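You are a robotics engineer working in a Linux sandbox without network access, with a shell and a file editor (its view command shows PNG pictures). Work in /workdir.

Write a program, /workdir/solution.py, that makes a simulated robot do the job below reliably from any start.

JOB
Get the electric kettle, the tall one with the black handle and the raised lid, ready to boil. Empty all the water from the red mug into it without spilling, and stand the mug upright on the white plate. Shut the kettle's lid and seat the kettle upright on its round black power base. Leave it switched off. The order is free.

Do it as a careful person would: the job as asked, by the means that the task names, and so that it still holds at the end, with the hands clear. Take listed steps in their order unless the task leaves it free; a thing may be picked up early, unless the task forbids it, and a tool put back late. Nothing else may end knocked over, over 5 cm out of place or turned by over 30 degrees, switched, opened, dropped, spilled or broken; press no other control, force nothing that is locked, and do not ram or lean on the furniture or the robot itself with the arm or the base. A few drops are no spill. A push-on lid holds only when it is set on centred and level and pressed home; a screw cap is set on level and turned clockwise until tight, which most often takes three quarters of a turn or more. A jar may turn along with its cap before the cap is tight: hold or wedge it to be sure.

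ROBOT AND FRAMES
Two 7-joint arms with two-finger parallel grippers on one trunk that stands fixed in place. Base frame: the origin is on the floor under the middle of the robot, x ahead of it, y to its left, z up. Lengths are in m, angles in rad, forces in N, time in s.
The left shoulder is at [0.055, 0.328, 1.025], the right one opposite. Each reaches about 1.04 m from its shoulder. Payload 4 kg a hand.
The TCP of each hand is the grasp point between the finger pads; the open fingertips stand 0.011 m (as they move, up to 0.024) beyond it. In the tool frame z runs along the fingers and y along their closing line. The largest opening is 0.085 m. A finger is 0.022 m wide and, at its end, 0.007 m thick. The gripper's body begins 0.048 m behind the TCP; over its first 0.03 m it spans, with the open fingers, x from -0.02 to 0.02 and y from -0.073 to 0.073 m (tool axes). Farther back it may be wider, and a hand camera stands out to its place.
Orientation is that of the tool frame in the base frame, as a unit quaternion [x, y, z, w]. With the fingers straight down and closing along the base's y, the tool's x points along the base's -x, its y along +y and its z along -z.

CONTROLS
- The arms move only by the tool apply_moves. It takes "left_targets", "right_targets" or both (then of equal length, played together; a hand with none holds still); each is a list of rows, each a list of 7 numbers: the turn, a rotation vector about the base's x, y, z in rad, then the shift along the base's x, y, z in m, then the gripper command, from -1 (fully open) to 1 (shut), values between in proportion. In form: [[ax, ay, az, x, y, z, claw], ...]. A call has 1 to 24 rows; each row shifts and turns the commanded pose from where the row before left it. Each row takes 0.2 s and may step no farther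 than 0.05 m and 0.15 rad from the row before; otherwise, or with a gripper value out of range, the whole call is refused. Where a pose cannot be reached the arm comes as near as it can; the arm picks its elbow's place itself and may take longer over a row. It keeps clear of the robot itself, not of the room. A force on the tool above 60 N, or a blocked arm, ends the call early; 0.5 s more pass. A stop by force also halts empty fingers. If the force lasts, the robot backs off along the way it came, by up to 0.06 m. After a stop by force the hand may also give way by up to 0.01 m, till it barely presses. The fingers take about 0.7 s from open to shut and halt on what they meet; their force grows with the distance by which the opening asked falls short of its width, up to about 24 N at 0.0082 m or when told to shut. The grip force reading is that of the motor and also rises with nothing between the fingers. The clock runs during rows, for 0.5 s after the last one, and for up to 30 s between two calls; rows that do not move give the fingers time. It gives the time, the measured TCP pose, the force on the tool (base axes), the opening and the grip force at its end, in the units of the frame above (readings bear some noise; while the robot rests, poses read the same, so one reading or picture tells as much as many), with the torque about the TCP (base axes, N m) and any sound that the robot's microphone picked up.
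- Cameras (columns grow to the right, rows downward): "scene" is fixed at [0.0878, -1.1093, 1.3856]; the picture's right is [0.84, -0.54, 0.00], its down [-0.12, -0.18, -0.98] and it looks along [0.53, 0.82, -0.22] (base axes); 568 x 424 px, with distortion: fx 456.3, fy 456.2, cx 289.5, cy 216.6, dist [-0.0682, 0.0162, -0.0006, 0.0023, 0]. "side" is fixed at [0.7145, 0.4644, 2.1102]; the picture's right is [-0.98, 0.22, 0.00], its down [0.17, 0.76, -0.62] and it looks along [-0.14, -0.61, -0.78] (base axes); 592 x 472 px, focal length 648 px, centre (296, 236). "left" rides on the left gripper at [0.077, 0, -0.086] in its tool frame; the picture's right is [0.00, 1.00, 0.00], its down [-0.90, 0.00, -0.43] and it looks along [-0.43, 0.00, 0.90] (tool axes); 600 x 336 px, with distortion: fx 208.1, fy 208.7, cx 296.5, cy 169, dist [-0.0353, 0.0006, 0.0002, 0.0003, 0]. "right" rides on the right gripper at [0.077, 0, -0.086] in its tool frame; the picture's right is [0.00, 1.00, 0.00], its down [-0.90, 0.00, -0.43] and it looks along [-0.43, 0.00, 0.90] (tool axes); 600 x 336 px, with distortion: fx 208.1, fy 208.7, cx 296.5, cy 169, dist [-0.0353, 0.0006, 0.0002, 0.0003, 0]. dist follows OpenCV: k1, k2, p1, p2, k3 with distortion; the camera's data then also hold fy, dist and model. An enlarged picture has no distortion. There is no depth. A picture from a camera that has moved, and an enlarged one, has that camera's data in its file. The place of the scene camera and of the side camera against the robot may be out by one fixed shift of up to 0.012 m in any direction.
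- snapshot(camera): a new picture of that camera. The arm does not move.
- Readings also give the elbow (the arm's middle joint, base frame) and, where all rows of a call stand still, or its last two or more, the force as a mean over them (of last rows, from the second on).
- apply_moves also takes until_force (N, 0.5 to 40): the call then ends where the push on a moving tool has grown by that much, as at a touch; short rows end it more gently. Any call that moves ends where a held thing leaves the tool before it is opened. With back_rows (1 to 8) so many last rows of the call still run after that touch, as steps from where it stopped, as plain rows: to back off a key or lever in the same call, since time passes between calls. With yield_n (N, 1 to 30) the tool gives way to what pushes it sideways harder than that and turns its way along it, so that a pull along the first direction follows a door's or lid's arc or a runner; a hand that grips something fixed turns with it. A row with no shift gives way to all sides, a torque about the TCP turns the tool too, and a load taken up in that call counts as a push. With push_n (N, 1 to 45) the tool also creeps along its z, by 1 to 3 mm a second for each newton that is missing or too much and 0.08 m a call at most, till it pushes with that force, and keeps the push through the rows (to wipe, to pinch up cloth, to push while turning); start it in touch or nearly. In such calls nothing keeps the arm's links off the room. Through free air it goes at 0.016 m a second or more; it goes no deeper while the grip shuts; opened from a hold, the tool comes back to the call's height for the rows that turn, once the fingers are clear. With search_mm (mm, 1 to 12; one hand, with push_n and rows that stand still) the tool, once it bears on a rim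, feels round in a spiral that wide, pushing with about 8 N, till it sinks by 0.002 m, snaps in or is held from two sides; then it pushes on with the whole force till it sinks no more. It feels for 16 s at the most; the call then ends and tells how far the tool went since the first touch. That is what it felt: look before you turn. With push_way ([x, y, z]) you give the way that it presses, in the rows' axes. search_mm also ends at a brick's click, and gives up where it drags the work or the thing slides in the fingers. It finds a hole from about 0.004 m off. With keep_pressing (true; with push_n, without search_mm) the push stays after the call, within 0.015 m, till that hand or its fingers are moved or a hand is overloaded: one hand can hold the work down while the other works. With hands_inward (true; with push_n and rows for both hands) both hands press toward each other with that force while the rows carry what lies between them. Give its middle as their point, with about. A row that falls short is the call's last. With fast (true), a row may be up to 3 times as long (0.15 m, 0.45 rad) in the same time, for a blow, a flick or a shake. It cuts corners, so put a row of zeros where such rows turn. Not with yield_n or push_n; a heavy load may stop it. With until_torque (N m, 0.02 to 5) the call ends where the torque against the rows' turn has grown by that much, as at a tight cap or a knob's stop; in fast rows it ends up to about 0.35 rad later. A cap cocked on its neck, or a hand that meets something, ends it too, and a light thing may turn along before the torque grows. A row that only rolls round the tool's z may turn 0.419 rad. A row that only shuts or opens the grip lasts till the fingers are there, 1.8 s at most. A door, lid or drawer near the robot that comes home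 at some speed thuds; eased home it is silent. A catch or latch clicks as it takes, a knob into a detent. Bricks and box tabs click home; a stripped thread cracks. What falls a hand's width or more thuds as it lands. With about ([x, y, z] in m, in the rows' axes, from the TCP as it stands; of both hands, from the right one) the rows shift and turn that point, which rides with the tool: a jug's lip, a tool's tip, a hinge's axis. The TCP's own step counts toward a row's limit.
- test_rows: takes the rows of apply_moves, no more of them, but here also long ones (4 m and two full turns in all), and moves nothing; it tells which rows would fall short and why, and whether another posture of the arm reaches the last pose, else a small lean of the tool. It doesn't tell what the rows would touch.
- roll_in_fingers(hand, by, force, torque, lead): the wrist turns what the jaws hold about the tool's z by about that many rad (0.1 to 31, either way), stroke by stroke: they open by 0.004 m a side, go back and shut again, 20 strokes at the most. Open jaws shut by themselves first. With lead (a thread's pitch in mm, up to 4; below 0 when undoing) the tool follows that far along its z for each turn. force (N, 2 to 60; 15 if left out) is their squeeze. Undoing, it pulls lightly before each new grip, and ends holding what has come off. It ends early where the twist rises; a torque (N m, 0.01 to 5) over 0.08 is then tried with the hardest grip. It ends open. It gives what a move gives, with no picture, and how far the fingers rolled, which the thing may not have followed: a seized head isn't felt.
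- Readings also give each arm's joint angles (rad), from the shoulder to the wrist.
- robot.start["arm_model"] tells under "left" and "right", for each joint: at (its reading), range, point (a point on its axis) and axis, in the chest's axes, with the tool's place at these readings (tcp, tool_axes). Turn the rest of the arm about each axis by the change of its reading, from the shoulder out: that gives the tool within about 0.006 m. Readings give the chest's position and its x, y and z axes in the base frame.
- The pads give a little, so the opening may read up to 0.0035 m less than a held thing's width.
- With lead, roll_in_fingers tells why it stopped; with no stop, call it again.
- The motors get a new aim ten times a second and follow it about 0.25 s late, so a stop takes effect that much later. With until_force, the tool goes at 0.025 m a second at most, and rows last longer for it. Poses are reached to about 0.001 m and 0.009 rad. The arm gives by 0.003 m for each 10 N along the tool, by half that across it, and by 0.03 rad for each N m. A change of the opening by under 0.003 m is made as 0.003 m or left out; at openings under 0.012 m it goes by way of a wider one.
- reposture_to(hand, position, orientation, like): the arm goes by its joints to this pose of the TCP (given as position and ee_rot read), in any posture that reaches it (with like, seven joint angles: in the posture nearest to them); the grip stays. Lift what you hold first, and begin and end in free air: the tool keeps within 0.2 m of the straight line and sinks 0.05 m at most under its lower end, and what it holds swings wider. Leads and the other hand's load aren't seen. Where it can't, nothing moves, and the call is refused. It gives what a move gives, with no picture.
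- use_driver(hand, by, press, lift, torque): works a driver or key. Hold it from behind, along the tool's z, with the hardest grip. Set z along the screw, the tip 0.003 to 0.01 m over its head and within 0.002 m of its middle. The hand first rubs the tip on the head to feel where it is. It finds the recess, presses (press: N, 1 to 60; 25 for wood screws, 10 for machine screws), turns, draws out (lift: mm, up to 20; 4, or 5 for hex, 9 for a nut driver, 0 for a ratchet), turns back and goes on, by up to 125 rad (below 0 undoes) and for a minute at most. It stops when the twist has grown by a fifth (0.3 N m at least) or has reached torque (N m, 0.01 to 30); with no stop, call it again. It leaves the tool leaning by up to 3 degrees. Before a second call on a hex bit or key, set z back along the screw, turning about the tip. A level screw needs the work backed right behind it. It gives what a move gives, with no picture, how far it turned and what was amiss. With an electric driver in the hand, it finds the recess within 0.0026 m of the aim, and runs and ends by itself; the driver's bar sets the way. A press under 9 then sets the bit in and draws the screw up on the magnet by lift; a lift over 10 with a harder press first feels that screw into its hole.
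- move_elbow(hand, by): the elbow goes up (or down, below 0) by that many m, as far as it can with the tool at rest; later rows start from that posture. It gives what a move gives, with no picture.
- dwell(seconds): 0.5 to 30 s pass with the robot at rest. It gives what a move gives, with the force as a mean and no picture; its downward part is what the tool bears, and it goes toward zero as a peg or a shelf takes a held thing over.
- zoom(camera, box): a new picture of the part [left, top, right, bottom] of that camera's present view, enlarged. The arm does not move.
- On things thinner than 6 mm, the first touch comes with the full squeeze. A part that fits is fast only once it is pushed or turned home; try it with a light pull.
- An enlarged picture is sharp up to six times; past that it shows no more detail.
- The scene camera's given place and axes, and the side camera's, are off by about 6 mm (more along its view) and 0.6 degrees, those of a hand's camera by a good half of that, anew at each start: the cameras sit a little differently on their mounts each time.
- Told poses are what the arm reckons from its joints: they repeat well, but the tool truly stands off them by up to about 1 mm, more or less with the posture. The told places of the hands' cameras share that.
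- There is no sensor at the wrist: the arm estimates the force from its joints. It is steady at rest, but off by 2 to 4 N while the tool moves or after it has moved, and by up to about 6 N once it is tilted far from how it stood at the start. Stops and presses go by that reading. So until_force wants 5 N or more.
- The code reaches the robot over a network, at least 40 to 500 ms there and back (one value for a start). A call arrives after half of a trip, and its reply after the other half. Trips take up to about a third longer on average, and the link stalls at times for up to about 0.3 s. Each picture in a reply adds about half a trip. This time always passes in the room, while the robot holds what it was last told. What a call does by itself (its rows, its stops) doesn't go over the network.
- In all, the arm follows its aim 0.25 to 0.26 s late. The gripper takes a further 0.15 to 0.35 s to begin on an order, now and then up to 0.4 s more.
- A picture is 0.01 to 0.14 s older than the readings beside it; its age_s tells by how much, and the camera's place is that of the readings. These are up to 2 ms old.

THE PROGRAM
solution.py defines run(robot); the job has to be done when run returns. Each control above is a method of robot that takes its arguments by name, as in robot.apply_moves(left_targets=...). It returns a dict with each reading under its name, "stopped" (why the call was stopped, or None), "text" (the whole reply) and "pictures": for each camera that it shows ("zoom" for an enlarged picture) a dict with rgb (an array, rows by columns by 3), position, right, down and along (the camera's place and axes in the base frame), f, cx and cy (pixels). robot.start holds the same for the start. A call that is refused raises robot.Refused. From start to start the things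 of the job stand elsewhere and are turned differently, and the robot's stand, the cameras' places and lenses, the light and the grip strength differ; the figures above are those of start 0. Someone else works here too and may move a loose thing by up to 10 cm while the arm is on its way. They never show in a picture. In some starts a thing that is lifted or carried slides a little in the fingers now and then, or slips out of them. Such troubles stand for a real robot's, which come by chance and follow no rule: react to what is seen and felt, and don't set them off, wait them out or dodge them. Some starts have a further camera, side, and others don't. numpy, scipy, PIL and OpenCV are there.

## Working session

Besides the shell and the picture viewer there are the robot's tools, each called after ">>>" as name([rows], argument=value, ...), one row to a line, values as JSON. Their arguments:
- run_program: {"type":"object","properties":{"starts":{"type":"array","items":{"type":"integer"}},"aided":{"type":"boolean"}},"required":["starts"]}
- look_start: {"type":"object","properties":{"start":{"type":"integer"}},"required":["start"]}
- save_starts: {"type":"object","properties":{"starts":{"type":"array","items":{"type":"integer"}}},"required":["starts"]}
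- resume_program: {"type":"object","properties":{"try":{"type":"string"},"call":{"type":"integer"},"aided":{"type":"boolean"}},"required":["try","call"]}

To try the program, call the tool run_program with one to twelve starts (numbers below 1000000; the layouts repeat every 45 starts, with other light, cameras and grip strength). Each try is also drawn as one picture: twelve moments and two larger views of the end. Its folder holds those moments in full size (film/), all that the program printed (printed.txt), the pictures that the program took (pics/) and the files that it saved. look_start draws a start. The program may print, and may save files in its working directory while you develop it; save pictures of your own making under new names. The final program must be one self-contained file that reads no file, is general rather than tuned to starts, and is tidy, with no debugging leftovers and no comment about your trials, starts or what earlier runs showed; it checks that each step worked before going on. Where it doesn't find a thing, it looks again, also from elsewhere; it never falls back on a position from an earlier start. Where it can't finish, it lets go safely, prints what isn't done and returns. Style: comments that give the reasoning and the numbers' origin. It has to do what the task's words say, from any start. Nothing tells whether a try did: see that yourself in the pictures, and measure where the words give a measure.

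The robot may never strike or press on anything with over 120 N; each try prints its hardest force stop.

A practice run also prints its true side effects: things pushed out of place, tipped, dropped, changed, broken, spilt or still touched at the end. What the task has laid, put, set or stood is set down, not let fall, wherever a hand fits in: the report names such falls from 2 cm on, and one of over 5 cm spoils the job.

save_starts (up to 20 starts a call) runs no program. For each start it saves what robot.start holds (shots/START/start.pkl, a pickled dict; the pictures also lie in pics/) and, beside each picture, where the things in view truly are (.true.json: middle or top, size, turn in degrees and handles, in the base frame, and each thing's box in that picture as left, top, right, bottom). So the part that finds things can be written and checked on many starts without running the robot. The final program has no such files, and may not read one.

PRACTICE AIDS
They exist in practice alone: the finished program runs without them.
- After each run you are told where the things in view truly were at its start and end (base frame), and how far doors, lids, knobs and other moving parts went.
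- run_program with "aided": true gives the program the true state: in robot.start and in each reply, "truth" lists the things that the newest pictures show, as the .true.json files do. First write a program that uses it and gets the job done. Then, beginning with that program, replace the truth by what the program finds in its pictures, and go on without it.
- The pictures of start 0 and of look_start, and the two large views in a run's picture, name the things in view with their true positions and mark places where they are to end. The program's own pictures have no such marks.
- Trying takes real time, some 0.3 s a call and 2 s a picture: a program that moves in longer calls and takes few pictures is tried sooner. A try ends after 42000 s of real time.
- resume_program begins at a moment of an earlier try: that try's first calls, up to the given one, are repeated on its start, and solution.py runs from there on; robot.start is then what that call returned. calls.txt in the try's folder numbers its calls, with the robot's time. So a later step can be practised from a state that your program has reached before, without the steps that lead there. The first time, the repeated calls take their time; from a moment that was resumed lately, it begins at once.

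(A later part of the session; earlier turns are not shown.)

```bash
cd /workdir && cat src/h_handling.py
```

```text
# ---------------------------------------------------------------- handling things

class Retry(Exception):
    """Something was not as expected; the step begins anew after a fresh look."""


class Changed(Retry):
    """The plan was not at fault: a thing has moved or slid."""


# Two rounds of looking: for each stop, the lookouts that the hands go to.
ROUNDS = [[{"right": 0, "left": 0}, {"right": 1}, {"right": 2, "left": 0}],
          [{"right": 3, "left": 1}, {"right": 4, "left": 2}, {"right": 1, "left": 0}]]
SHUT = 0.004  # fingers that are closer than this hold nothing
EASY, HARD = 1.5, 10  # a plan that costs less is not worth turning anything for; one that costs more, worth many turns


class Handling:
    """Moves that check themselves: getting about, taking, carrying and setting down."""

    def __init__(self, robot):
        self.arms = self.right, self.left = Arm(robot, "right"), Arm(robot, "left")
        self.things = self.mug, self.kettle, self.plate, self.base = Mug(), Kettle(), Plate(), Base()
        self.planner = Planner(self.arms, self.things)
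        self.eyes = Eyes(robot, self.arms, self.things)
        self.missing = list(self.things)
        self.grip = self.gap = None  # the tool in the frame of the thing last taken, and the opening before
        self.trail = []  # where that thing stood, and its poses since then

    # Looking

    def find(self):
        """Looks for the missing things from one lookout after another."""
        for stops in ROUNDS:
            self.eyes.hunt(self.missing)
            for stop in stops:
                arms = [arm for arm in self.arms[::-1] if arm.side in stop]
                for arm in arms:
                    if not arm.load:
                        self.post(arm, stop[arm.side])
                self.eyes.glance([self.eyes.hands[arm] for arm in arms])
            if len(self.missing) == len(self.things):
                self.eyes.calibrate()
            self.missing = [thing for thing in self.missing if not self.eyes.identify(thing)]
            if not self.missing:
                return
        raise Failed(f"the {self.missing[0].name} was not found")

    def see(self, *things, spin=False):
        for thing in things:
            if not self.eyes.look(thing, spin):
                self.missing.append(thing)
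                raise Retry(f"the {thing.name} is not to be seen")

    def check_unmoved(self, planned, shift):
        for thing, before in planned.items():
            if not alike(before, thing.pose, shift, 12 * DEG):
                raise Changed(f"the {thing.name} has moved")

    def watch(self, arm):
        """Sees how the load hangs, if need be from elsewhere; one that cannot be seen is put down."""
        load, other = arm.load, self.other(arm)
        seen = self.eyes.look(load) or self.post(other, 1) and self.eyes.look(load)
        self.post(other)
        if not seen:
            if arm.gap > SHUT:
                self.put_back(arm)
            raise Retry(f"the {load.name} is not seen in the hand")

    # Getting about

    def other(self, arm):
        return self.left if arm is self.right else self.right

    def travel(self, arm, goal, angles=None):
        """From one high pose to another: straight if that ends in the posture wanted, else by the joints."""
        path = line(arm.pose, goal, 12)
        postures, slack = arm.chain.follow(arm.angles[None], path[None])
        high = arm.chain.links(postures[0])[:, 4, 2].min() > 1.13
        direct = slack[0] > 0.1 and high and (angles is None or np.abs(postures[0, -1] - angles).max() < 0.3)
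        if direct and arm.can_follow(path) and not arm.move(goal, step=0.04, turn=0.13) and arm.at(goal):
            return True
        if angles is None:
            angles = arm.chain.easiest(goal)
        if arm.reposture(angles, goal):
            return True
        for way in ([goal], [raised(arm, aimed(arm.chain.shoulder + [0.4, 0, 0], 0, 50 * DEG)), goal]):
            path = route([arm.pose, *way], [8] * len(way))[1:]
            if arm.can_follow(path) and not arm.move(path):
                arm.reposture(angles, goal)
                return arm.at(goal)
        return False

    def post(self, arm, number=0):
        goal = LOOKOUTS[arm.side][number]
        return arm.at(goal) or self.travel(arm, goal)

    def go(self, arm, path, **options):
        """Moves along a path. A load bends the arm a little, so the end need only be near."""
        stopped = arm.move(path, **options)
        if stopped or not alike(arm.pose, np.reshape(path, (-1, 4, 4))[-1], 0.025 if arm.load else 0.008, 0.15):
            raise Retry(stopped or "the arm fell short")

    def begin(self, plans):
        """Takes the arm down the first leg of the best plan that the robot itself can follow."""
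        planned = {thing: thing.pose for thing in (self.mug, self.kettle)}
        for plan in plans[:8]:
            arm = plan.arm
            self.post(self.other(arm))
            if self.travel(arm, plan.paths[0][0], plan.angles) and arm.can_follow(np.concatenate(plan.paths)):
                arm.set_gap(plan.gap)
                for thing in planned:
                    self.eyes.look(thing)
                self.check_unmoved(planned, 0.012)
                self.go(arm, plan.paths[0])
                return plan
        raise Retry("no way found for the arm")

    def confirmed(self, plans):
        """The best plan from the arm's present posture that the robot itself can follow."""
        return next((plan for plan in plans[:12] if plan.arm.can_follow(np.concatenate(plan.paths))), None)

    def back_out(self, arm):
        """Takes an empty hand out from between the things; failing a plan, well back along its fingers."""
        if origin(arm.pose)[2] < HIGH - 0.02:
            plan = self.confirmed(self.planner.exits(arm))
            arm.move(plan.paths[0][-1] if plan else backed(arm.pose, 2 * BACK), step=0.012)

    def rise(self, arm):
        if origin(arm.pose)[2] < HIGH - 0.02:
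            arm.move(raised(arm, arm.pose))

    # Taking and setting down

    def take(self, plans, grasps):
        """Goes in for a grasp in stages, following small shifts of the thing, and shuts the fingers."""
        thing, planned = grasps.thing, grasps.thing.pose
        plan = self.begin(plans)
        arm, self.grip, self.gap = plan.arm, inverse(planned) @ plan.paths[1][-1], grasps.gap
        for short, options in ((0.045, {"step": 0.012}), (0, {"step": 0.005, "until_force": 9})):
            self.see(thing, spin=short > 0)
            self.check_unmoved({thing: planned}, 0.015)
            self.go(arm, backed(thing.pose @ self.grip, short), **options)
        arm.set_gap(0)
        if abs(arm.gap - grasps.width) > 0.007:
            arm.set_gap(grasps.gap)
            raise Retry(f"the fingers missed the {thing.name}")
        arm.load, arm.hold, self.trail = thing, inverse(arm.pose) @ thing.pose, [thing.pose]
        return plan

    def carry(self, arm, frames, step=0.015, turn=0.06):
        """Takes the load through these poses, and looks at it."""
        self.go(arm, frames @ inverse(arm.hold), step=step, turn=turn)
        self.watch(arm)

    def lift(self, arm):
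        """Raises the load a little at a time, since it sags as it takes its weight, till it hangs free."""
        thing = arm.load
        floor = thing.bottom(thing.pose)
        for _ in range(5):
            self.carry(arm, thing.at_height(thing.carried(thing.pose), floor + thing.RISE), step=0.005)
            level = alike(thing.pose, thing.carried(thing.pose), 1, 0.07)
            if level and thing.bottom(thing.pose) > floor + thing.RISE / 2:
                return
        raise Retry(f"the {thing.name} does not hang free")

    def convey(self, arm, uses, target):
        """Takes the load through the first three legs of a carry; gives its poses for the fourth."""
        plan = self.confirmed(self.planner.go_on(arm, uses))
        if not plan:
            self.put_back(arm)
            raise Retry("no way found to carry it on")
        load, hold, aim = arm.load, arm.hold, target.pose
        for path in plan.paths[:3]:
            self.trail.append(load.pose)
            self.carry(arm, path @ hold)
            if target in self.things:
                self.see(target)
            self.check_unmoved({target: aim}, 0.01)
            if not alike(hold, arm.hold, 0.012, 8 * DEG):
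                raise Changed(f"the {load.name} has slid in the fingers")
        return target.pose @ inverse(aim) @ plan.paths[3] @ hold

    def land(self, arm, rest):
        """Lands the load's nose and lets the load tip level about it; says whether it stands."""
        thing, hanging = arm.load, arm.force[2]
        landed = thing.landing(thing.pose, rest) @ inverse(arm.hold)
        level = shifted(landed, origin(rest @ inverse(arm.hold)) - origin(landed))
        # The arm springs back by up to 1 mm for each N that it is relieved of.
        path = [shifted(landed, 0.005 * UP), landed, level, shifted(level, -0.035 * UP)]
        stopped = arm.move(path, step=0.003, until_force=thing.WEIGHT + 4)
        for _ in range(5):  # after such a stop the hand gives way, and so takes up part of the weight again
            if stopped and arm.force[2] < hanging + thing.WEIGHT - 5:
                arm.move(shifted(arm.pose, -0.003 * UP))
        return bool(stopped) or arm.force[2] > hanging + max(thing.WEIGHT - 5, 4)

    def set_down(self, arm, seat):
        thing = arm.load
        rest = seat @ standing([0, 0, 0], yaw_of(thing.pose))
        arm.move(shifted(thing.landing(thing.carried(thing.pose), rest), 0.015 * UP) @ inverse(arm.hold), step=0.006)
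        self.watch(arm)
        if not self.land(arm, rest):
            raise Retry(f"the {thing.name} met nothing to stand on")
        self.release(arm, rest)

    def put_back(self, arm):
        """Takes the load back the way it came, sets it down where it stood and lets go."""
        thing, (rest, *way) = arm.load, self.trail
        above = shifted(thing.landing(thing.carried(thing.pose), rest), thing.RISE * UP)
        arm.move(shifted(np.array([*way[::-1], above]), 0.01 * UP) @ inverse(arm.hold), step=0.015, turn=0.06)
        self.eyes.look(thing)
        self.land(arm, rest)
        self.release(arm, rest)

    def centre(self, arm, thing, rest):
        """Centres the open fingers on what they held, if it is still there; says whether it is.

        A thing that is not seen standing may hang aslant from a finger, and is let down to its place.
        """
        seen = self.eyes.look(thing, spin=True)
        if not seen:
            arm.move(rest @ self.grip, step=0.005, turn=0.05, until_force=8)
        if (seen or self.eyes.look(thing, spin=True)) and alike(arm.pose, thing.pose @ self.grip, 0.04, 0.6):
            arm.move(thing.pose @ self.grip, step=0.005, turn=0.05, until_force=8)
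            return True
        return not seen

    def release(self, arm, rest):
        """Opens and backs out. A finger may hook the handle, so the hand rises only once it is seen to be free."""
        thing, arm.load = arm.load, None
        arm.set_gap(self.gap)
        for tried in range(3):
            if not self.centre(arm, thing, rest) and tried:
                break
            self.back_out(arm)
        self.rise(arm)

    def recover(self):
        """Brings the hands into a state from which a step can begin."""
        for arm in self.arms:
            load = arm.load
            # Fingers that have shut have lost their load, unless its handle still hangs on them.
            if load and arm.gap < SHUT and not (self.eyes.look(load) and load.bottom(load.pose) > COUNTER + 0.025):
                self.release(arm, load.pose)
            if not arm.load:
                self.back_out(arm)
                self.rise(arm)

    # Turning vessels to where the arm can work with them

    def grasps_to_turn(self, thing):
        return self.planner.by_body() if thing is self.mug else self.planner.by_handle(thing, thing.GRIP_TO_TURN)

    def swivel_plans(self, thing, yaw):
        """Plans for either arm that turn a thing on the spot a good deal nearer to a yaw."""
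        grasps = self.grasps_to_turn(thing)
        uses = self.planner.swivels(grasps, yaw)
        return sorted((plan for arm in self.arms for plan in self.planner.fetch(arm, grasps, uses)),
                      key=lambda plan: plan.cost) if uses else []

    def swivel(self, thing, plans):
        before = thing.pose
        plan = self.take(plans, self.grasps_to_turn(thing))
        arm = plan.arm
        arm.move(thing.pose @ inverse(before) @ plan.paths[2], step=0.012, turn=0.07)
        self.release(arm, thing.pose)
        self.see(thing)

    def cost_if_turned(self, planning, poses):
        before = {thing: thing.pose for thing in poses}
        for thing in poses:
            thing.pose = poses[thing]
        plans = planning()
        for thing in poses:
            thing.pose = before[thing]
        return plans[0].cost if plans else np.inf

    def turn_options(self, thing, yaws, hopeful):
        """The swivels toward each yaw, with the pose that they leave, or that more of them might."""
        for yaw in np.array(yaws) * DEG:
            plans = self.swivel_plans(thing, yaw)
            if plans:
                reached = plans[0].paths[2][-1] @ inverse(plans[0].paths[1][-1]) @ thing.pose
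                yield thing, thing.pose @ standing([0, 0, 0], yaw - yaw_of(thing.pose)) if hopeful else reached, plans

    def arranged(self, planning, aims):
        """The plans for a step, after turning vessels toward some of their aims if that is worth it."""
        plans = planning()
        for _ in range(5):
            least, chosen = plans[0].cost if plans else np.inf, None
            if least < EASY:
                break
            options = [[None, *self.turn_options(thing, yaws, least > HARD)] for thing, yaws in aims.items()]
            mixes = [[turn for turn in mix if turn] for mix in product(*options)][1:]
            efforts = [sum(1 + found[0].cost / 2 for _, _, found in mix) for mix in mixes]
            for effort, mix in sorted(zip(efforts, mixes), key=lambda pair: pair[0]):
                if effort < least - 0.3:
                    cost = effort + self.cost_if_turned(planning, {thing: frame for thing, frame, _ in mix})
                    least, chosen = min((least, chosen), (cost, mix), key=lambda pair: pair[0])
            if not chosen:
                break
            thing, _, found = chosen[0]
            self.swivel(thing, found)
            plans = planning()
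        return plans

    def pick_up(self, thing, uses, aims):
        """Has the right hand hold a vessel in a way that lets it go on; it may do so already."""
        if self.right.load is not thing:
            self.see(*self.things, spin=True)
            grasps, sag = self.planner.by_handle(thing, thing.GRIP), thing.sagged()
            self.take(self.arranged(lambda: self.planner.fetch(self.right, grasps, uses, sag), aims), grasps)
            self.lift(self.right)
            # A handle that pries the fingers apart may slide off their tips if they point down.
            if self.right.gap > grasps.width + 0.007 and pitch_of(self.right.pose) > 11 * DEG and not self.planner.wary:
                self.planner.wary = True
                self.put_back(self.right)
                raise Changed(f"the {thing.name} hangs loosely")
```

```bash
cd /workdir && cat src/i_job.py; cat dev/wrap.py; cat dev/build.sh dev/mk.sh
```

```text
# ---------------------------------------------------------------- the job

class Job(Handling):
    """The job's steps. Each can be begun anew at any point, and ends with a check of its result."""

    def __init__(self, robot):
        super().__init__(robot)
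        self.placed = set()  # the vessels that have been seen to stand well
        self.base_home = None  # where the power base was first seen

    def deliver(self, thing, dish, aims, done):
        if self.right.load or not done():
            uses = self.planner.deliveries(thing, dish)
            self.pick_up(thing, uses, {thing: aims})
            self.convey(self.right, uses, dish)
            self.set_down(self.right, dish.seat())
            if not done():
                raise Retry(f"the {thing.name} does not stand well on the {dish.name}")

    def clear_plate(self):
        """A base that lies on the plate's rim would lever the plate up under the kettle's weight.

        It is pushed off, if that leaves it well within the 0.05 m by which a thing may be moved.
        """
        plate, base = self.plate, self.base
        if self.base_home is None:
            self.base_home = base.place
        beside = plate.place + (Plate.RADIUS + Base.RADIUS) * unit((base.place - plate.place) * [1, 1, 0])
        if base.overlaps(plate) and norm(beside - self.base_home) < 0.042:
            planned = {plate: plate.pose, base: base.pose}
            plan = self.begin(self.planner.shoves(self.right))
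            self.see(plate, base)
            self.check_unmoved(planned, 0.006)
            plan.arm.move(plan.paths[1], step=0.004, until_force=12)
            self.recover()
            base.pose = standing(beside)
            self.see(plate, base)
            if base.overlaps(plate):
                raise Retry("the power base still lies on the plate")

    def mug_in_reach(self):
        """The hand needs about 0.05 m beside the kettle to get at a mug behind it."""
        self.see(self.mug, self.kettle)
        sight = np.array([self.right.chain.shoulder * [1, 1, 0] + COUNTER * UP, self.mug.place])
        return to_polyline(self.kettle.place, sight) > Kettle.RADIUS + 0.045

    def check_lid_up(self):
        """No water may go onto a shut lid. Before giving up, both hands look again from their lookouts."""
        if not self.eyes.lid_raised():
            self.put_back(self.right)
            self.post(self.right)
            self.see(self.kettle)
            raise Retry("the lid is not seen") if self.eyes.lid_raised() else Failed("the lid has fallen shut")

    def empty_mug(self):
        arm, mug = self.right, self.mug
        if arm.load is not mug:
            # A kettle that hides the mug goes aside, toward the plate: between two things that stand on it,
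            # the worktop is sure to go on. At 0.26 m it leaves the hand 0.09 m between itself and the plate.
            beside_plate = self.plate.place + 0.26 * unit((self.kettle.place - self.plate.place) * [1, 1, 0])
            self.deliver(self.kettle, Spot(beside_plate), [110, -70], self.mug_in_reach)
        # With its handle at these yaws the mug suits the right hand, and the raised lid is out of the way.
        self.pick_up(mug, self.planner.pours, {self.kettle: [110, 60, 160, -30], mug: [-50, 180]})
        tilting = self.convey(arm, self.planner.pours, self.kettle)
        self.check_lid_up()
        if not arm.can_follow(tilting @ inverse(arm.hold)):
            raise Retry("the arm cannot tip the mug from here")
        way_back = [*tilting[-2::-1], mug.pose, mug.carried(mug.pose)]
        try:
            # One brisk move: water that runs slowly clings to the mug's wall and drips off its foot.
            self.carry(arm, tilting, step=0.05, turn=0.08)
            if tilt_of(mug.pose) < POUR - 4 * DEG:  # the mug has sagged in the fingers
                self.carry(arm, tilting[-1])
            arm.rest(1.5)
            if tilt_of(mug.pose) < POUR - 8 * DEG:
                raise Retry("the mug was not tipped far enough")
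        finally:
            if arm.load:
                arm.move([frame @ inverse(arm.hold) for frame in way_back if tilt_of(frame) <= tilt_of(mug.pose)],
                         step=0.02, turn=0.09)

    def stands_on(self, thing, dish, offset):
        """Whether a vessel stands level with its dish and this near to its place on it."""
        self.see(thing, dish)
        on_seat = inverse(dish.seat()) @ thing.pose
        miss = norm(origin(on_seat)[:2])
        # A kettle that is off centre and leans by 3 degrees has a foot on the base's rim, unless the base rocks.
        on_rim = dish is self.base and miss > 0.004 and tilt_of(dish.pose) < 1.5 * DEG
        tilt = 2.5 * DEG if on_rim else 9 * DEG
        slack = 1.5 if thing in self.placed else 1  # so that noise does not undo an earlier verdict
        if miss < slack * offset and tilt_of(on_seat) < slack * tilt:
            self.placed.add(thing)
            return True
        return False

    def mug_placed(self):
        return self.stands_on(self.mug, self.plate, 0.03)

    def kettle_seated(self):
        return self.stands_on(self.kettle, self.base, 0.008)

    def place_mug(self):
        self.deliver(self.mug, self.plate, [-50, 180], self.mug_placed)

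    def seat_kettle(self):
        self.deliver(self.kettle, self.base, [140, -70], self.kettle_seated)

    def reach_lid(self, moves):
        """Brings shut fingers to the start of a move at the lid; gives the arm and the legs that remain."""
        def planning():
            plans = moves(self.right)
            if not plans or plans[0].cost > EASY:
                plans = sorted(plans + moves(self.left), key=lambda plan: plan.cost)
            return plans

        plans = self.arranged(planning, {self.kettle: [110, 180, -90]})
        planned = self.kettle.pose
        plan = self.begin(plans)
        self.see(self.kettle)
        self.check_unmoved({self.kettle: planned}, 0.012)
        return plan.arm, [shifted(path, self.kettle.place - origin(planned)) for path in plan.paths[1:]]

    def shut_lid(self):
        self.see(self.kettle, self.mug)
        if self.kettle.lid:
            arm, (push, away) = self.reach_lid(self.planner.nudges)
            self.go(arm, push, step=0.008)
            self.go(arm, away)
            if self.eyes.lid_raised():
                raise Retry("the lid stayed up")
        arm, (down, away) = self.reach_lid(self.planner.presses)
        arm.heard, strokes = "", 0
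        touched = arm.move([down[0], shifted(down[-1], -0.012 * UP)], step=0.004, until_force=6)
        # Each stroke adds about 4 N. The stiffest catch takes 40 N; one that is home already stays silent.
        while touched and "click" not in arm.heard and arm.force[2] < 45 and strokes < 14:
            arm.play([[0, 0, 0, 0, 0, -0.004, arm.claw]])
            strokes += 1
        latched = "click" in arm.heard or arm.force[2] >= 45
        arm.move(shifted(arm.pose, (0.01 + 0.004 * strokes) * UP), step=0.01)
        arm.move(away)
        if not latched:
            self.kettle.lid = Kettle.RAISED  # a nudge does no harm if it is down after all
            raise Retry("the lid did not latch")

    def attempt(self, step):
        self.planner.whim = 0
        for _ in range(12):
            try:
                if self.missing:
                    self.find()
                return step()
            except Retry as trouble:
                reason = str(trouble)
                self.planner.whim += 0 if isinstance(trouble, Changed) else 0.4
                self.recover()
        raise Failed(reason)

    def work(self, open_steps):
        """Does the steps, striking each from the list; then sees that all still holds with the hands clear."""
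        for arm in self.arms:
            arm.move(raised(arm, arm.pose), step=0.04)
        while open_steps:
            self.attempt(open_steps[0])
            del open_steps[0]
        for step in (self.place_mug, self.seat_kettle):
            open_steps.append(step)
            self.post(self.right)
            self.attempt(step)
            open_steps.clear()


def run(robot):
    job = Job(robot)
    open_steps = [job.clear_plate, job.empty_mug, job.place_mug, job.shut_lid, job.seat_kettle]
    try:
        job.work(open_steps)
        print("Done: mug emptied and on the plate, lid shut, kettle on its base.")
    except (Failed, robot.Refused) as reason:
        print(f"Not done: {', '.join(step.__name__.replace('_', ' ') for step in open_steps)} ({reason}).")
        for arm in job.arms:
            if arm.load:
                job.put_back(arm)


# ======== dev only
import pickle, sys, traceback, time as _time
NAMES = {'mug': 'mug', 'kettle': 'electric kettle', 'plate': 'side plate', 'power base': 'kettle base'}
MID = {'mug': [.0182, 0, .0475], 'kettle': [.032, 0, .111], 'plate': [0, 0, .01], 'power base': [0, 0, .0115]}
np.set_printoptions(precision=3, suppress=True, linewidth=200)
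class Spy:
    def __init__(s, robot):
        s.r = robot; s.start = robot.start; s.Refused = robot.Refused; s.T = {}; s.n = 0; s.t = 0; s.pics = 0; s.fresh = set(); s.lines = []
        s.take(robot.start, 'start')
    def take(s, r, name):
        s.t = r.get('time', s.t)
        for t in r.get('truth', []): s.T[t['name']] = t; s.fresh.add(t['name'])
        if name not in ('zoom', 'snapshot', 'start'):
            for l in r['text'].split('\n'):
                if l and not l.startswith(('time', 'left_', 'right_', 'chest', 'truth', 'right joints', 'left joints')) and 'would reach' not in l and 'every row' not in l and 'as much as was asked' not in l:
                    say('    >', name[:4], l[:170])
        return r
    def __getattr__(s, name):
        def call(**k):
            s.n += 1; s.pics += name in ('zoom', 'snapshot')
            try: return s.take(getattr(s.r, name)(**k), name)
            except s.Refused as e: say('    REFUSED', name, str(e)[:150]); raise
        return call
SPY = JOB = None; LOG = []; VIEWS = {}
def say(*a): print('%5.0f [%d/%d]' % (SPY.t, SPY.n, SPY.pics) if SPY else '', *a, flush=True)
def err(t):
    T = SPY.T.get(NAMES[t.name])
    if T is None or t.pose is None: return ''
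    d = (apply(t.pose, np.array([MID[t.name]]))[0] - T['centre']) * 1000
    return 'e(%.0f %.0f %.0f)' % tuple(d) + (' y%.0f/%.0f' % (yaw_of(t.pose) / DEG, T['yaw']) if t.HANDLE is not None else '') + ' t%.0f/%d' % (tilt_of(t.pose) / DEG, T['tilt']) + ('' if NAMES[t.name] in SPY.fresh else ' old')
def state():
    return dict(things={t.name: t.pose for t in JOB.things}, lid=JOB.kettle.lid, errors={c.name: c.error for c in JOB.eyes.cameras},
                arms={a.side: (a.pose, a.angles, a.gap, a.load and a.load.name, a.hold) for a in JOB.arms})
_vinit = View.__init__
def vinit(s, camera, picture, blockers):
    _vinit(s, camera, picture, blockers); s.number = SPY.pics
    if len(blockers): VIEWS[SPY.pics] = (camera.name, blockers.astype(np.float32))
View.__init__ = vinit
_agree = refine; LAST = [0, 0]
def refine(*a, **k):
    LAST[:] = _agree(*a, **k); return tuple(LAST)
def logged(name):
    f = getattr(Eyes, name)
    def g(s, *a, **k):
        e = dict(what=name, thing=a[0].name if a and isinstance(a[0], Thing) else None, first=SPY.pics + 1, before=state(), call=SPY.n); SPY.fresh = set(); c = _time.process_time()
        out = f(s, *a, **k)
        e.update(last=SPY.pics, after=state(), out=out, T={k: v for k, v in SPY.T.items() if 'kettle' in k or k in NAMES.values()}); LOG.append(e)
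        if e['thing']:
            held = [x for x in JOB.arms if x.load is a[0]]
            extra = ' HELD gap%.4f F%s' % (held[0].gap, held[0].force.round(0)) if held else ''
            if held and a[0] is JOB.kettle: extra += ' tq%.2f z%.3f' % (held[0].chain.strain(held[0].angles[None], 17, a[0].place)[0], a[0].bottom(a[0].pose) - COUNTER)
            say('  ', name, a[0].name, 'ok' if out else 'NOT SEEN', 'a%.2f/%d' % tuple(LAST), err(a[0]), extra, '%.1fs' % (_time.process_time() - c), '#%d' % (len(LOG) - 1))
        elif name == 'lid_raised': say('   lid', out, SPY.T.get('kettle lid', {}).get('now'), '#%d' % (len(LOG) - 1))
        elif name == 'calibrate': say('   trusted', [c.name for c in s.trusted()])
        return out
    setattr(Eyes, name, g)
for n in ('look', 'identify', 'lid_raised', 'glance', 'calibrate'): logged(n)
def told(name):
    f = getattr(Job, name)
    def g(s, *a, **k):
        say(name, *[x.name if isinstance(x, Thing) else x.side if isinstance(x, Arm) else '' for x in a], *(['F', a[0].force.round(0), 'gap', a[0].gap] if a and isinstance(a[0], Arm) else []))
        if name == 'begin' and a[0]:
            p = a[0][0]; z = p.paths[1][-1][:3, 2]; say('   plan %s cost %.1f az %.0f pitch %.0f' % (p.arm.side, p.cost, bearing(z) / DEG, np.arcsin(-z[2]) / DEG))
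        out = f(s, *a, **k)
        if name == 'find': say('   spot', s.plate.spot)
        if name == 'stands_on': o = inverse(a[1].seat()) @ a[0].pose; say('   on seat', origin(o), 'tilt %.1f' % (tilt_of(o) / DEG), out)
        if name == 'convey':
            say('   end pose: tilt %.0f yaw %.0f' % (tilt_of(out[-1]) / DEG, yaw_of(out[0]) / DEG), origin(out[-1]) - a[2].place, 'q', a[0].angles.round(1))
        return out
    setattr(Job, name, g)
for n in ('find', 'clear_plate', 'empty_mug', 'place_mug', 'shut_lid', 'seat_kettle', 'swivel', 'begin', 'lift', 'convey', 'set_down', 'release', 'put_back', 'stands_on'):
    _name = n; told(n); getattr(Job, n).__name__ = n
_go = Planner.go_on
def go_on(s, arm, uses):
    p = _go(s, arm, uses); say('   go_on', '%.1f' % p[0].cost if p else 'none'); return p
Planner.go_on = go_on
_ex = Planner.exits
def exits(s, arm):
    p = _ex(s, arm); say('   exit', '%.1f %s' % (p[0].cost, origin(p[0].paths[0][-1]) - origin(arm.pose)) if p else 'NONE'); return p
Planner.exits = exits
_rinit = Retry.__init__
Retry.__init__ = lambda s, m: (say('RETRY', m, JOB.right.force.round(0), JOB.right.gap), _rinit(s, m))[1]
_jinit = Job.__init__
def jinit(s, robot):
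    global JOB; JOB = s; _jinit(s, robot)
Job.__init__ = jinit
_run = run
def run(robot):
    global SPY
    real = sys.stdout; sys.stdout = open('out.txt', 'w')
    try:
        SPY = Spy(robot); _run(SPY)
    except Exception: traceback.print_exc(file=sys.stdout)
    finally:
        say('end'); pickle.dump((LOG, VIEWS), open('log.pkl', 'wb')); sys.stdout.close(); sys.stdout = real
#!/bin/bash
# usage: build.sh [extra dev files...]   -> solution.py
cd /workdir; cat src/*.py "$@" > solution.py; python3 -m py_compile solution.py
#!/bin/bash
cd /workdir; dev/build.sh
(timeout 560 python3 dev/mock.py "$1[::2]" $2 > v/o1.txt 2>&1 & timeout 560 python3 dev/mock.py "$1[1::2]" $2 > v/o2.txt 2>&1; wait); cat v/o1.txt v/o2.txt | cut -c1-${3:-420}
```

```bash
cd /workdir && cat v/fork.py; cat dev/sub.py; cat dev/replay.py; cat dev/mock.py
```

```text
# own rough rigid-body model of the fork grasp: how does it behave when the pads get slippery?
import glob,sys,itertools,os
exec(''.join(open(f).read() for f in sorted(glob.glob('/workdir/src/*.py'))[:3]))
np.set_printoptions(precision=3,suppress=True,linewidth=200)
def sim(C,T0=.9,Tend=None):
    n=len(C); g=lambda k:np.array([c[k] for c in C],float)
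    pitch,lean,roll,skew,F,mu2,dur,zg,short=[g(k) for k in 'pitch lean roll skew F mu dur z short'.split()]
    tool=np.array([backed(aimed([.113,0,z],s*DEG,p*DEG),sh)@standing([0,0,0],r*DEG) for p,r,s,z,sh in zip(pitch,roll,skew,zg,short)])
    K0=inverse(tool); com=np.array([.005,0,.075]); m=1.48; I=np.array([.0065,.0075,.0042])
    R=K0[:,:3,:3].copy(); x=apply(K0,com[None])[:,0]; v=np.zeros((n,3)); w=np.zeros((n,3))
    H=resampled(Kettle.HANDLE[:5],.0025); H=H[H[:,2]>.115]-com; S=len(H)
    gap=.022*np.tan(roll*DEG)+.026/np.cos(roll*DEG); gv=np.zeros(n); st=np.zeros((n,2,S,3)); dt=4e-4; k=1.2e4
    Tend=Tend or T0+dur.max()+.4; sgn=np.array([1,-1.])[None,:,None]; out=np.zeros(n,bool); snaps=[]
    def report():
        Kf=np.tile(np.eye(4),(n,1,1)); Kf[:,:3,:3]=R; Kf[:,:3,3]=x-R@com; rel=tool@Kf; r=turn_between(np.eye(4),rel)/DEG
        bar=(apply(rel,np.array([[.113,0,.157]]))[:,0]-[.113,0,.157])*1000
        return np.column_stack([-r[:,2],r[:,0],-r[:,1],bar[:,2],bar[:,1],gap*1000])
    for i in range(int(Tend/dt)):
        t=i*dt; a=lean*DEG*np.clip((t-.4)/.3,0,1)
        G=np.einsum('nij,nj->ni',K0[:,:3,:3],np.column_stack([0*a,-np.sin(a),-np.cos(a)]))*9.81*min(1,t/.3)
        mu=np.where((t>T0)&(t<T0+dur),mu2,.8)[:,None,None]
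        r=H@np.swapaxes(R,1,2); P=(x[:,None]+r)[:,None]; V=(v[:,None]+np.cross(w[:,None],r))[:,None].repeat(2,1); V[...,1]-=sgn*gv[:,None,None]/2
        tip=fingertip(gap); c=np.zeros((n,2,1,3)); c[...,1]=sgn*(gap[:,None,None]/2+.005); c[...,2]=(tip-.022)[:,None,None]
        d=P-c; d=d-np.clip(d,[-.011,-.005,-.022],[.011,.005,.022]); L=norm(d); pen=.013-L; on=pen>0; N=d/(L[...,None]+1e-9)
        vn=(V*N).sum(-1); fn=np.maximum(k*pen-8*vn,0)*on
        st+=(V-vn[...,None]*N)*dt; st-=(st*N).sum(-1)[...,None]*N; ft=-k*st-4*(V-vn[...,None]*N); mag=norm(ft); sc=np.minimum(1,mu*fn/(mag+1e-9)); ft*=sc[...,None]; st*=sc[...,None]
        f=fn[...,None]*N+ft; fg=-(f[...,1]*sgn).sum((1,2))/2; f=f.sum(1)
        pp=np.maximum(-.048+.013-P[:,0,:,2],0)*(np.abs(P[:,0,:,0])<.02)*(np.abs(P[:,0,:,1])<.03); f[...,2]+=k*pp
        Fs=f.sum(1); Ts=np.cross(r,f).sum(1)
        hs=np.zeros((n,8,3)); rad=np.array([.013]*6+[.03,.042])
        for j,(y,z) in enumerate(((gap/2+.015,tip-.051),((gap/2+.015+.046+.12*gap)/2,(tip-.123)/2),(.046+.12*gap,-.072+0*gap))):
            for q,xx in enumerate((-.006,.006)): hs[:,2*j+q]=np.column_stack([xx+0*y,y*np.sign(x[:,1]),z])
        hs[:,6,2]=-.085; hs[:,7,2]=-.115
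        loc=(hs-x[:,None])@R+com; rr=norm(loc[...,:2]); pen=(np.interp(loc[...,2],*Kettle.WALL.T)+rad-.002-rr)*(loc[...,2]<.225)
        nl=np.zeros_like(loc); nl[...,:2]=-loc[...,:2]/rr[...,None]; nl=nl@np.swapaxes(R,1,2); r2=hs-x[:,None]; V2=v[:,None]+np.cross(w[:,None],r2)
        f2=(np.maximum(k*pen-40*(V2*nl).sum(-1),0)*(pen>0))[...,None]*nl; Fs+=f2.sum(1); Ts+=np.cross(r2,f2).sum(1)
        live=(~out)[:,None]
        v+=dt*(Fs/m+G-.5*v)*live; v*=live; wb=np.einsum('nji,nj->ni',R,w); tb=np.einsum('nji,nj->ni',R,Ts)
        wb+=dt*((tb-np.cross(wb,I*wb))/I-2*wb); w=np.einsum('nij,nj->ni',R,wb)*live
        gv+=dt*(fg-F-250*gv)/.5; gv*=~out; gap=np.clip(gap+dt*gv,0,.085); x+=dt*v; R=Rotation.from_rotvec(w*dt).as_matrix()@R
        out|=gap<.012
        if abs(t-T0)<dt/2: snaps.append(report())
    return snaps[0],report(),out
def grid(**k):
    base=dict(pitch=[14],lean=[0],roll=[25],skew=[94],F=[24],mu=[.1],dur=[1],z=[.157],short=[-.002]); base.update(k)
    return [dict(zip(base,v)) for v in itertools.product(*base.values())]
def show(C,keys,per):
    a,b,out=sim(C)
    for i in range(0,len(C),per):
        print(' '.join('%s%g'%(k,C[i][k]) for k in keys),'| s%.0f g%.0f |'%(a[i,2],a[i,5]),*['%-28s'%('OUT' if out[j] else 'f%.0f t%.0f s%.0f z%.0f y%.0f g%.0f'%tuple(b[j])) for j in range(i,i+per)],flush=True)
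if __name__=='__main__': exec(sys.argv[1])
def sub(p,pairs):
    s=open(p).read()
    for a,b in pairs:
        if isinstance(a,tuple):
            i=s.index(a[0]); j=s.index(a[1],i) if a[1] else len(s); s=s[:i]+b+s[j:]
        else:
            assert s.count(a)==1,(p,a,s.count(a)); s=s.replace(a,b)
    open(p,'w').write(s)
import sys,pickle,time,glob,os,json
os.environ.setdefault('OMP_NUM_THREADS','1')
exec(compile(''.join(open(f).read() for f in sorted(glob.glob('/workdir/src/*.py'))),'/workdir/solution.py','exec'))
from PIL import Image
np.set_printoptions(precision=3,suppress=True,linewidth=170)
class O: pass
class Run:
    def __init__(s,name):
        s.d=d=f'/workdir/runs/{name}'; s.LOG,s.VIEWS=pickle.load(open(d+'/log.pkl','rb'))
        s.files=[f for f in sorted(glob.glob(d+'/pics/*.png'),key=lambda f:int(os.path.basename(f).split('_')[0])) if '/000_' not in f]
        n=int(name.split('start')[1]); rb=O(); rb.start=pickle.load(open('/workdir/shots/%d/start.pkl'%(n%45),'rb'))
        rb.start['pictures']={os.path.basename(f)[4:-4]:s.picture(f) for f in glob.glob(d+'/pics/000_*.png')}
        s.arms=[Arm(rb,'right'),Arm(rb,'left')]; s.things=[Mug(),Kettle(),Plate(),Base()]; s.E=Eyes(rb,s.arms,s.things); s.cams={c.name:c for c in s.E.cameras}; s.by={t.name:t for t in s.things}
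    def picture(s,f):
        p=json.load(open(f[:-4]+'.json')); p['rgb']=np.array(Image.open(f).convert('RGB')); return p
    def view(s,k):
        c,b=s.VIEWS[k]; return View(s.cams[c],s.picture(s.files[k-1]),b)
    def at(s,i,when='before'):
        e=s.LOG[i]; st=e[when]
        for t in s.things: t.pose=st['things'][t.name]
        s.things[1].lid=st['lid']
        for n,x in st['errors'].items(): s.cams[n].error=x
        for a in s.arms:
            a.pose,a.angles,a.gap,ld,a.hold=st['arms'][a.side]; a.load=s.by.get(ld)
        V=[s.view(k) for k in range(e['first'],e['last']+1)]
        s.E.close_ups=lambda t,cs,m:[(v,t) for v in V]
        return e,V
    def draw(s,V,things,out='/workdir/v/a.png',cols=3):
        ims=[]
        for v in V:
            im=v.rgb.astype(np.uint8)[...,::-1].copy()
            for t in things:
                P=visible_edges(t,s.things,origin(v.pose),v.blockers)[0]
                for p in v.project(P): cv2.circle(im,tuple(int(x) for x in p),1,(0,255,0),-1)
            c=np.zeros((480,600,3),np.uint8); c[:im.shape[0],:im.shape[1]]=im[:480,:600]; ims.append(c)
        while len(ims)%cols: ims.append(0*ims[0])
        cv2.imwrite(out,np.vstack([np.hstack(ims[i:i+cols]) for i in range(0,len(ims),cols)]))
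NAMES = {'mug': 'mug', 'kettle': 'electric kettle', 'plate': 'side plate', 'power base': 'kettle base'}
MID = {'mug': [.0182, 0, .0475], 'kettle': [.032, 0, .111], 'plate': [0, 0, .01], 'power base': [0, 0, .0115]}
def err(e,t):
    T=e['T'][NAMES[t.name]]; d=(apply(t.pose,np.array([MID[t.name]]))[0]-T['centre'])*1000
    return 'e(%.0f %.0f %.0f)'%tuple(d)+(' y%.0f/%.0f'%(yaw_of(t.pose)/DEG,T['yaw']) if t.HANDLE is not None else '')+' t%.0f/%d'%(tilt_of(t.pose)/DEG,T['tilt'])
import sys,pickle,time,glob,os,traceback
os.environ.setdefault('OMP_NUM_THREADS','1'); os.environ.setdefault('OPENBLAS_NUM_THREADS','1')
sys.path.insert(0,'/workdir/dev')
exec(compile(''.join(open(f).read() for f in sorted(glob.glob('/workdir/src/*.py'))),'/workdir/solution.py','exec'))
from lay import layout
np.set_printoptions(precision=3,suppress=True,linewidth=170)
class Refused(Exception): pass
class Mock:
    Refused=Refused
    def __init__(s,n,seed=0,jit=0,move=False):
        s.start=pickle.load(open(f'/workdir/shots/{n}/start.pkl','rb')); s.rng=np.random.default_rng(seed*100+n); L=layout(n)
        s.T=m,k,p,b=Mug(),Kettle(),Plate(),Base(); s.m,s.k,s.p,s.b=s.T
        m.pose=standing(L['M'],L['my']+(s.rng.uniform(-3.2,3.2) if jit else 0)); k.pose=standing(L['K'],L['ky']+(s.rng.uniform(-3.2,3.2) if jit else 0)); p.pose=standing([*L['P'][:2],.92]); b.pose=standing([*L['B'][:2],.92])
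        if jit:
            while s.clash(m) or s.clash(k): m.pose=standing(L['M'],s.rng.uniform(-3.2,3.2)); k.pose=standing(L['K'],s.rng.uniform(-3.2,3.2))
        s.A={x:Arm(s,x) for x in('right','left')}; s.t=0; s.log=[]; s.held={}; s.press=0; s.latched=False; s.poured=0; s.hits={}; s.move=move; s.calls=0; s.rep=0; s.tq=0; s.ez=2; s.L=L
    def clash(s,t,room=.004):
        h=placed_spheres(t.hull(),t.pose) if t.HANDLE is not None else spheres(t.place+circle(t.RADIUS-.005,.01,24),.005)
        return any((o.distance(h[:,:3])-h[:,3]).min()<room for o in s.T if o is not t)
    def reply(s,text='',stopped=None):
        r=dict(text=text,stopped=stopped,time=s.t); s.calls+=1
        for x,a in s.A.items():
            r.update({x+'_position':origin(a.pose),x+'_ee_rot':Rotation.from_matrix(a.pose[:3,:3]).as_quat(),x+'_joint angles':a.angles,x+'_ft_force':[0,0,s.press-(s.held[x][0].WEIGHT if x in s.held and s.held[x][0].bottom(s.held[x][0].pose)>s.floor(s.held[x][0])+.001 else 0)],x+'_finger_gap':a.gap})
        return r
    def floor(s,t):
        for d in (s.p,s.b):
            if norm((t.place-d.place)[:2])<d.RADIUS-.02: return origin(d.seat())[2]
        return COUNTER
    def check(s,x):
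        a=s.A[x]; s.ez=min(s.ez,a.chain.links(a.angles)[4,2]); h=a.hull(); ld=s.held.get(x)
        for t in s.T:
            if ld and ld[0] is t: continue
            d=(t.distance(h[:,:3])-h[:,3]).min()
            if d<-.002 and not (t is s.k and a.gap<.002): s.hit('hand-'+t.name,d)
            if ld:
                g=placed_spheres(ld[0].hull(),ld[0].pose); d=(t.distance(g[:,:3])-g[:,3]).min()
                if d<-.001 and not (t in(s.p,s.b) and s.floor(ld[0])>COUNTER): s.hit(ld[0].name+'-'+t.name,d)
    def hit(s,w,d): w=w+'@'+s.stage; s.hits[w]=min(s.hits.get(w,0),round(d*1000))
    def disturb(s):
        t=s.T[s.rng.integers(4)]
        if any(h[0] is t for h in s.held.values()) or (t is s.p and s.floor(s.m)>COUNTER) or (t is s.b and s.floor(s.k)>COUNTER): return
        old=t.pose; o=s.L['o']
        for _ in range(50):
            t.pose=shifted(old,s.rng.uniform(.04,.1)*heading(s.rng.uniform(0,6.3)))
            if not s.clash(t,.01) and o[0]-.15+t.RADIUS*.8<t.place[0]<o[0]+.44-t.RADIUS and s.floor(t)==(COUNTER if t.HANDLE is not None else s.floor(t)) and all((t.distance(a.hull()[:,:3])-a.hull()[:,3]).min()>.05 for a in s.A.values()):
                s.move=False; s.log.append('MOVED '+t.name); return
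        t.pose=old
    def apply_moves(s,until_force=None,**k):
        (key,rows),=k.items(); x=key.split('_')[0]; a=s.A[x]; cmd=a.pose; text=''; s.t+=.7; assert 1<=len(rows)<=24
        if s.move and s.t>25 and s.rng.random()<.06: s.disturb()
        for r in rows:
            r=np.array(r); assert norm(r[:3])<=.15 and norm(r[3:6])<=.05,r
            s.t+=max(.2,norm(r[3:6])/.025 if until_force else 0); new=shifted(turned(cmd,origin(cmd),r[:3]),r[3:6]); gap=(1-r[6])/2*OPEN
            tip=apply(new,np.array([[0,0,fingertip(0)]]))[0]
            if a.gap<.002 and s.k.lid>.5 and s.k.distance(tip[None])[0]<.004 and tip[2]>1.15: s.k.lid=3*DEG
            if a.gap<.002 and s.b.overlaps(s.p) and s.b.distance(tip[None])[0]<.012: s.b.pose=standing(s.p.place+.181*unit(s.b.place-s.p.place)); s.log.append('SHOVED')
            knob=apply(s.k.pose@s.k.lid_frame(),Kettle.KNOB[None])[0]
            if a.gap<.002 and s.k.lid<.5 and norm((tip-knob)[:2])<.015 and tip[2]<knob[2]+.004 and r[5]<0:
                if until_force: return s.reply('','force')
                s.press+=4
                if s.press>20 and not s.latched: s.latched=True; text+='\nheard: click'; s.k.lid=0
                continue
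            if r[5]>0: s.press=0
            cmd=new; q,e=a.chain.solve(a.angles[None],cmd,8); a.angles=q[0]; a.pose=cmd if e[0]<.004 else a.chain.forward(q)[0][0]
            if x not in s.held and gap<a.gap-.003 and gap<.001:
                for t in (s.m,s.k):
                    if to_polyline(apply(inverse(t.pose),origin(a.pose)[None]),t.HANDLE)[0]<.014: s.held[x]=[t,inverse(a.pose)@t.pose,s.rng.uniform(2,20 if t is s.m else 7)*DEG,0]; a.gap=t.GRIP.width if t is s.m or abs((a.pose[:3,1])[2])>.25 else .026
                if x not in s.held and norm((origin(a.pose)-s.m.place)[:2])<.01 and a.pose[2,3]<1.02: s.held[x]=[s.m,inverse(a.pose)@s.m.pose,0,0]; a.gap=.078
            if x in s.held and gap>a.gap:
                t=s.held.pop(x)[0]; fall=t.bottom(t.pose)-s.floor(t)
                if fall>.004 or tilt_of(t.pose)>.1: s.log.append('FALL %s %.3f %.0f'%(t.name,fall,tilt_of(t.pose)/DEG))
                t.pose=standing([*t.place[:2],s.floor(t)],yaw_of(t.pose))
            if x not in s.held: a.gap=gap
            else:
                H=s.held[x]; t=H[0]
                def at(sag):
                    f=a.pose@H[1]; return turned(f,origin(a.pose),-sag*f[:3,1])
                while H[3]<H[2] and t.bottom(at(H[3]+.005))>s.floor(t): H[3]+=.005
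                while H[3]>0 and t.bottom(at(H[3]))<s.floor(t) and tilt_of(at(H[3]-.005))<tilt_of(at(H[3])): H[3]-=.005
                t.pose=at(H[3])
                if t is s.k and t.bottom(t.pose)>s.floor(t)+.005: s.tq=max(s.tq,a.chain.strain(a.angles[None],17,apply(t.pose,np.array([[.01,0,.08]])))[0])
                if t is s.m:
                    lip=apply(t.pose,circle(.039,.095,36)); lip=lip[lip[:,2].argmin()]; over=norm((lip-s.k.place)[:2])
                    if tilt_of(t.pose)>max(s.poured,25*DEG):
                        s.poured=tilt_of(t.pose)
                        if over>.035: s.log.append('SPILL %.3f %.0f'%(over,s.poured/DEG))
                if t.bottom(t.pose)<s.floor(t)-.002:
                    if until_force: return s.reply('','force')
                    s.hit('floor',t.bottom(t.pose)-s.floor(t))
            s.check(x)
        return s.reply(text)
    def dwell(s,seconds): s.t+=seconds; return s.reply()
    def test_rows(s,**k):
        (key,rows),=k.items(); a=s.A[key.split('_')[0]]; cmd=a.pose; P=[]; assert len(rows)<=24
        for r in rows: cmd=shifted(turned(cmd,origin(cmd),r[:3]),r[3:6]); P.append(cmd)
        q=a.angles[None]
        for g in P:
            q,e=a.chain.solve(q,g,12)
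            if e[0]>.004: return s.reply('would fall short')
        return s.reply()
    def reposture_to(s,hand,position,orientation,like):
        a=s.A[hand]; g=pose(position,Rotation.from_quat(orientation).as_rotvec()); q,e=a.chain.solve(np.array(like)[None],g,30); s.t+=8; s.rep+=1
        if e[0]>.004: raise Refused()
        a.angles,a.pose=q[0],g; return s.reply()
class Eyes:
    def __init__(s,robot,arms,things): s.r,s.arms,s.things=robot,arms,things; s.hands={a:a for a in arms}
    def hunt(s,t): pass
    def glance(s,c): s.r.t+=3
    def calibrate(s): s.r.t+=8
    def identify(s,t): return s.look(t)
    def look(s,t,spin=False):
        T=s.r.T[s.things.index(t)]; t.pose=shifted(T.pose,s.r.rng.normal(size=3)*[.0007,.0007,0]); s.r.t+=1.5
        for a in s.arms:
            if a.load is t: a.hold=inverse(a.pose)@t.pose
        return True
    def lid_raised(s): s.things[1].lid=Kettle.RAISED if s.r.k.lid>.5 else 0; return s.things[1].lid>0
def wrapped(cls,name,r):
    f=getattr(cls,name)
    def g(s,*a,**k):
        old=R.stage; R.stage=name
        if name=='swivel': y=yaw_of(a[0].pose)
        try:
            out=f(s,*a,**k)
            if name=='swivel': R.log.append('%s:%s %d>%d'%(a[1][0].arm.side[0],a[0].name[:3],y/DEG,yaw_of(a[0].pose)/DEG))
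            if name=='arranged': R.log.append('c%.1f'%out[0].cost if out else 'c-')
            return out
        finally: R.stage=old
    setattr(cls,name,g)
for n in ('swivel','arranged','take','lift','convey','set_down','release','back_out','rise','travel','empty_mug','shut_lid','put_back'): wrapped(Job,n,None)
_go=Planner.go_on
def go_on(s,arm,uses):
    p=_go(s,arm,uses); R.log.append('g%.1f'%p[0].cost if p else 'g-'); return p
Planner.go_on=go_on
_init=Retry.__init__
Retry.__init__=lambda s,m:(R.log.append('RETRY(%s)'%m),_init(s,m))[1]
if __name__=='__main__':
  seed=int(sys.argv[2]) if len(sys.argv)>2 else 0
  for n in eval(sys.argv[1]):
    R=Mock(n,seed,jit=seed>0,move=seed>1); R.stage=''; t0=time.time(); my,ky=yaw_of(R.m.pose)/DEG,yaw_of(R.k.pose)/DEG
    import io,contextlib; o=io.StringIO()
    try:
        with contextlib.redirect_stdout(o): run(R)
    except Exception: print(traceback.format_exc()[-700:])
    ok=R.latched and R.poured>100*DEG and norm((R.m.place-R.p.place)[:2])<.03 and norm((R.k.place-R.b.place)[:2])<.008
    print('%2d %s m%d k%d t%.0f+%.0f rep%d d%.2f tq%.2f ez%.2f'%(n,'ok ' if ok else 'BAD',my,ky,R.t,time.time()-t0,R.rep,norm((R.b.place-R.A['right'].chain.shoulder)[:2]),R.tq,R.ez),' '.join(R.log),R.hits or '','' if ok else o.getvalue().strip(),flush=True)
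```

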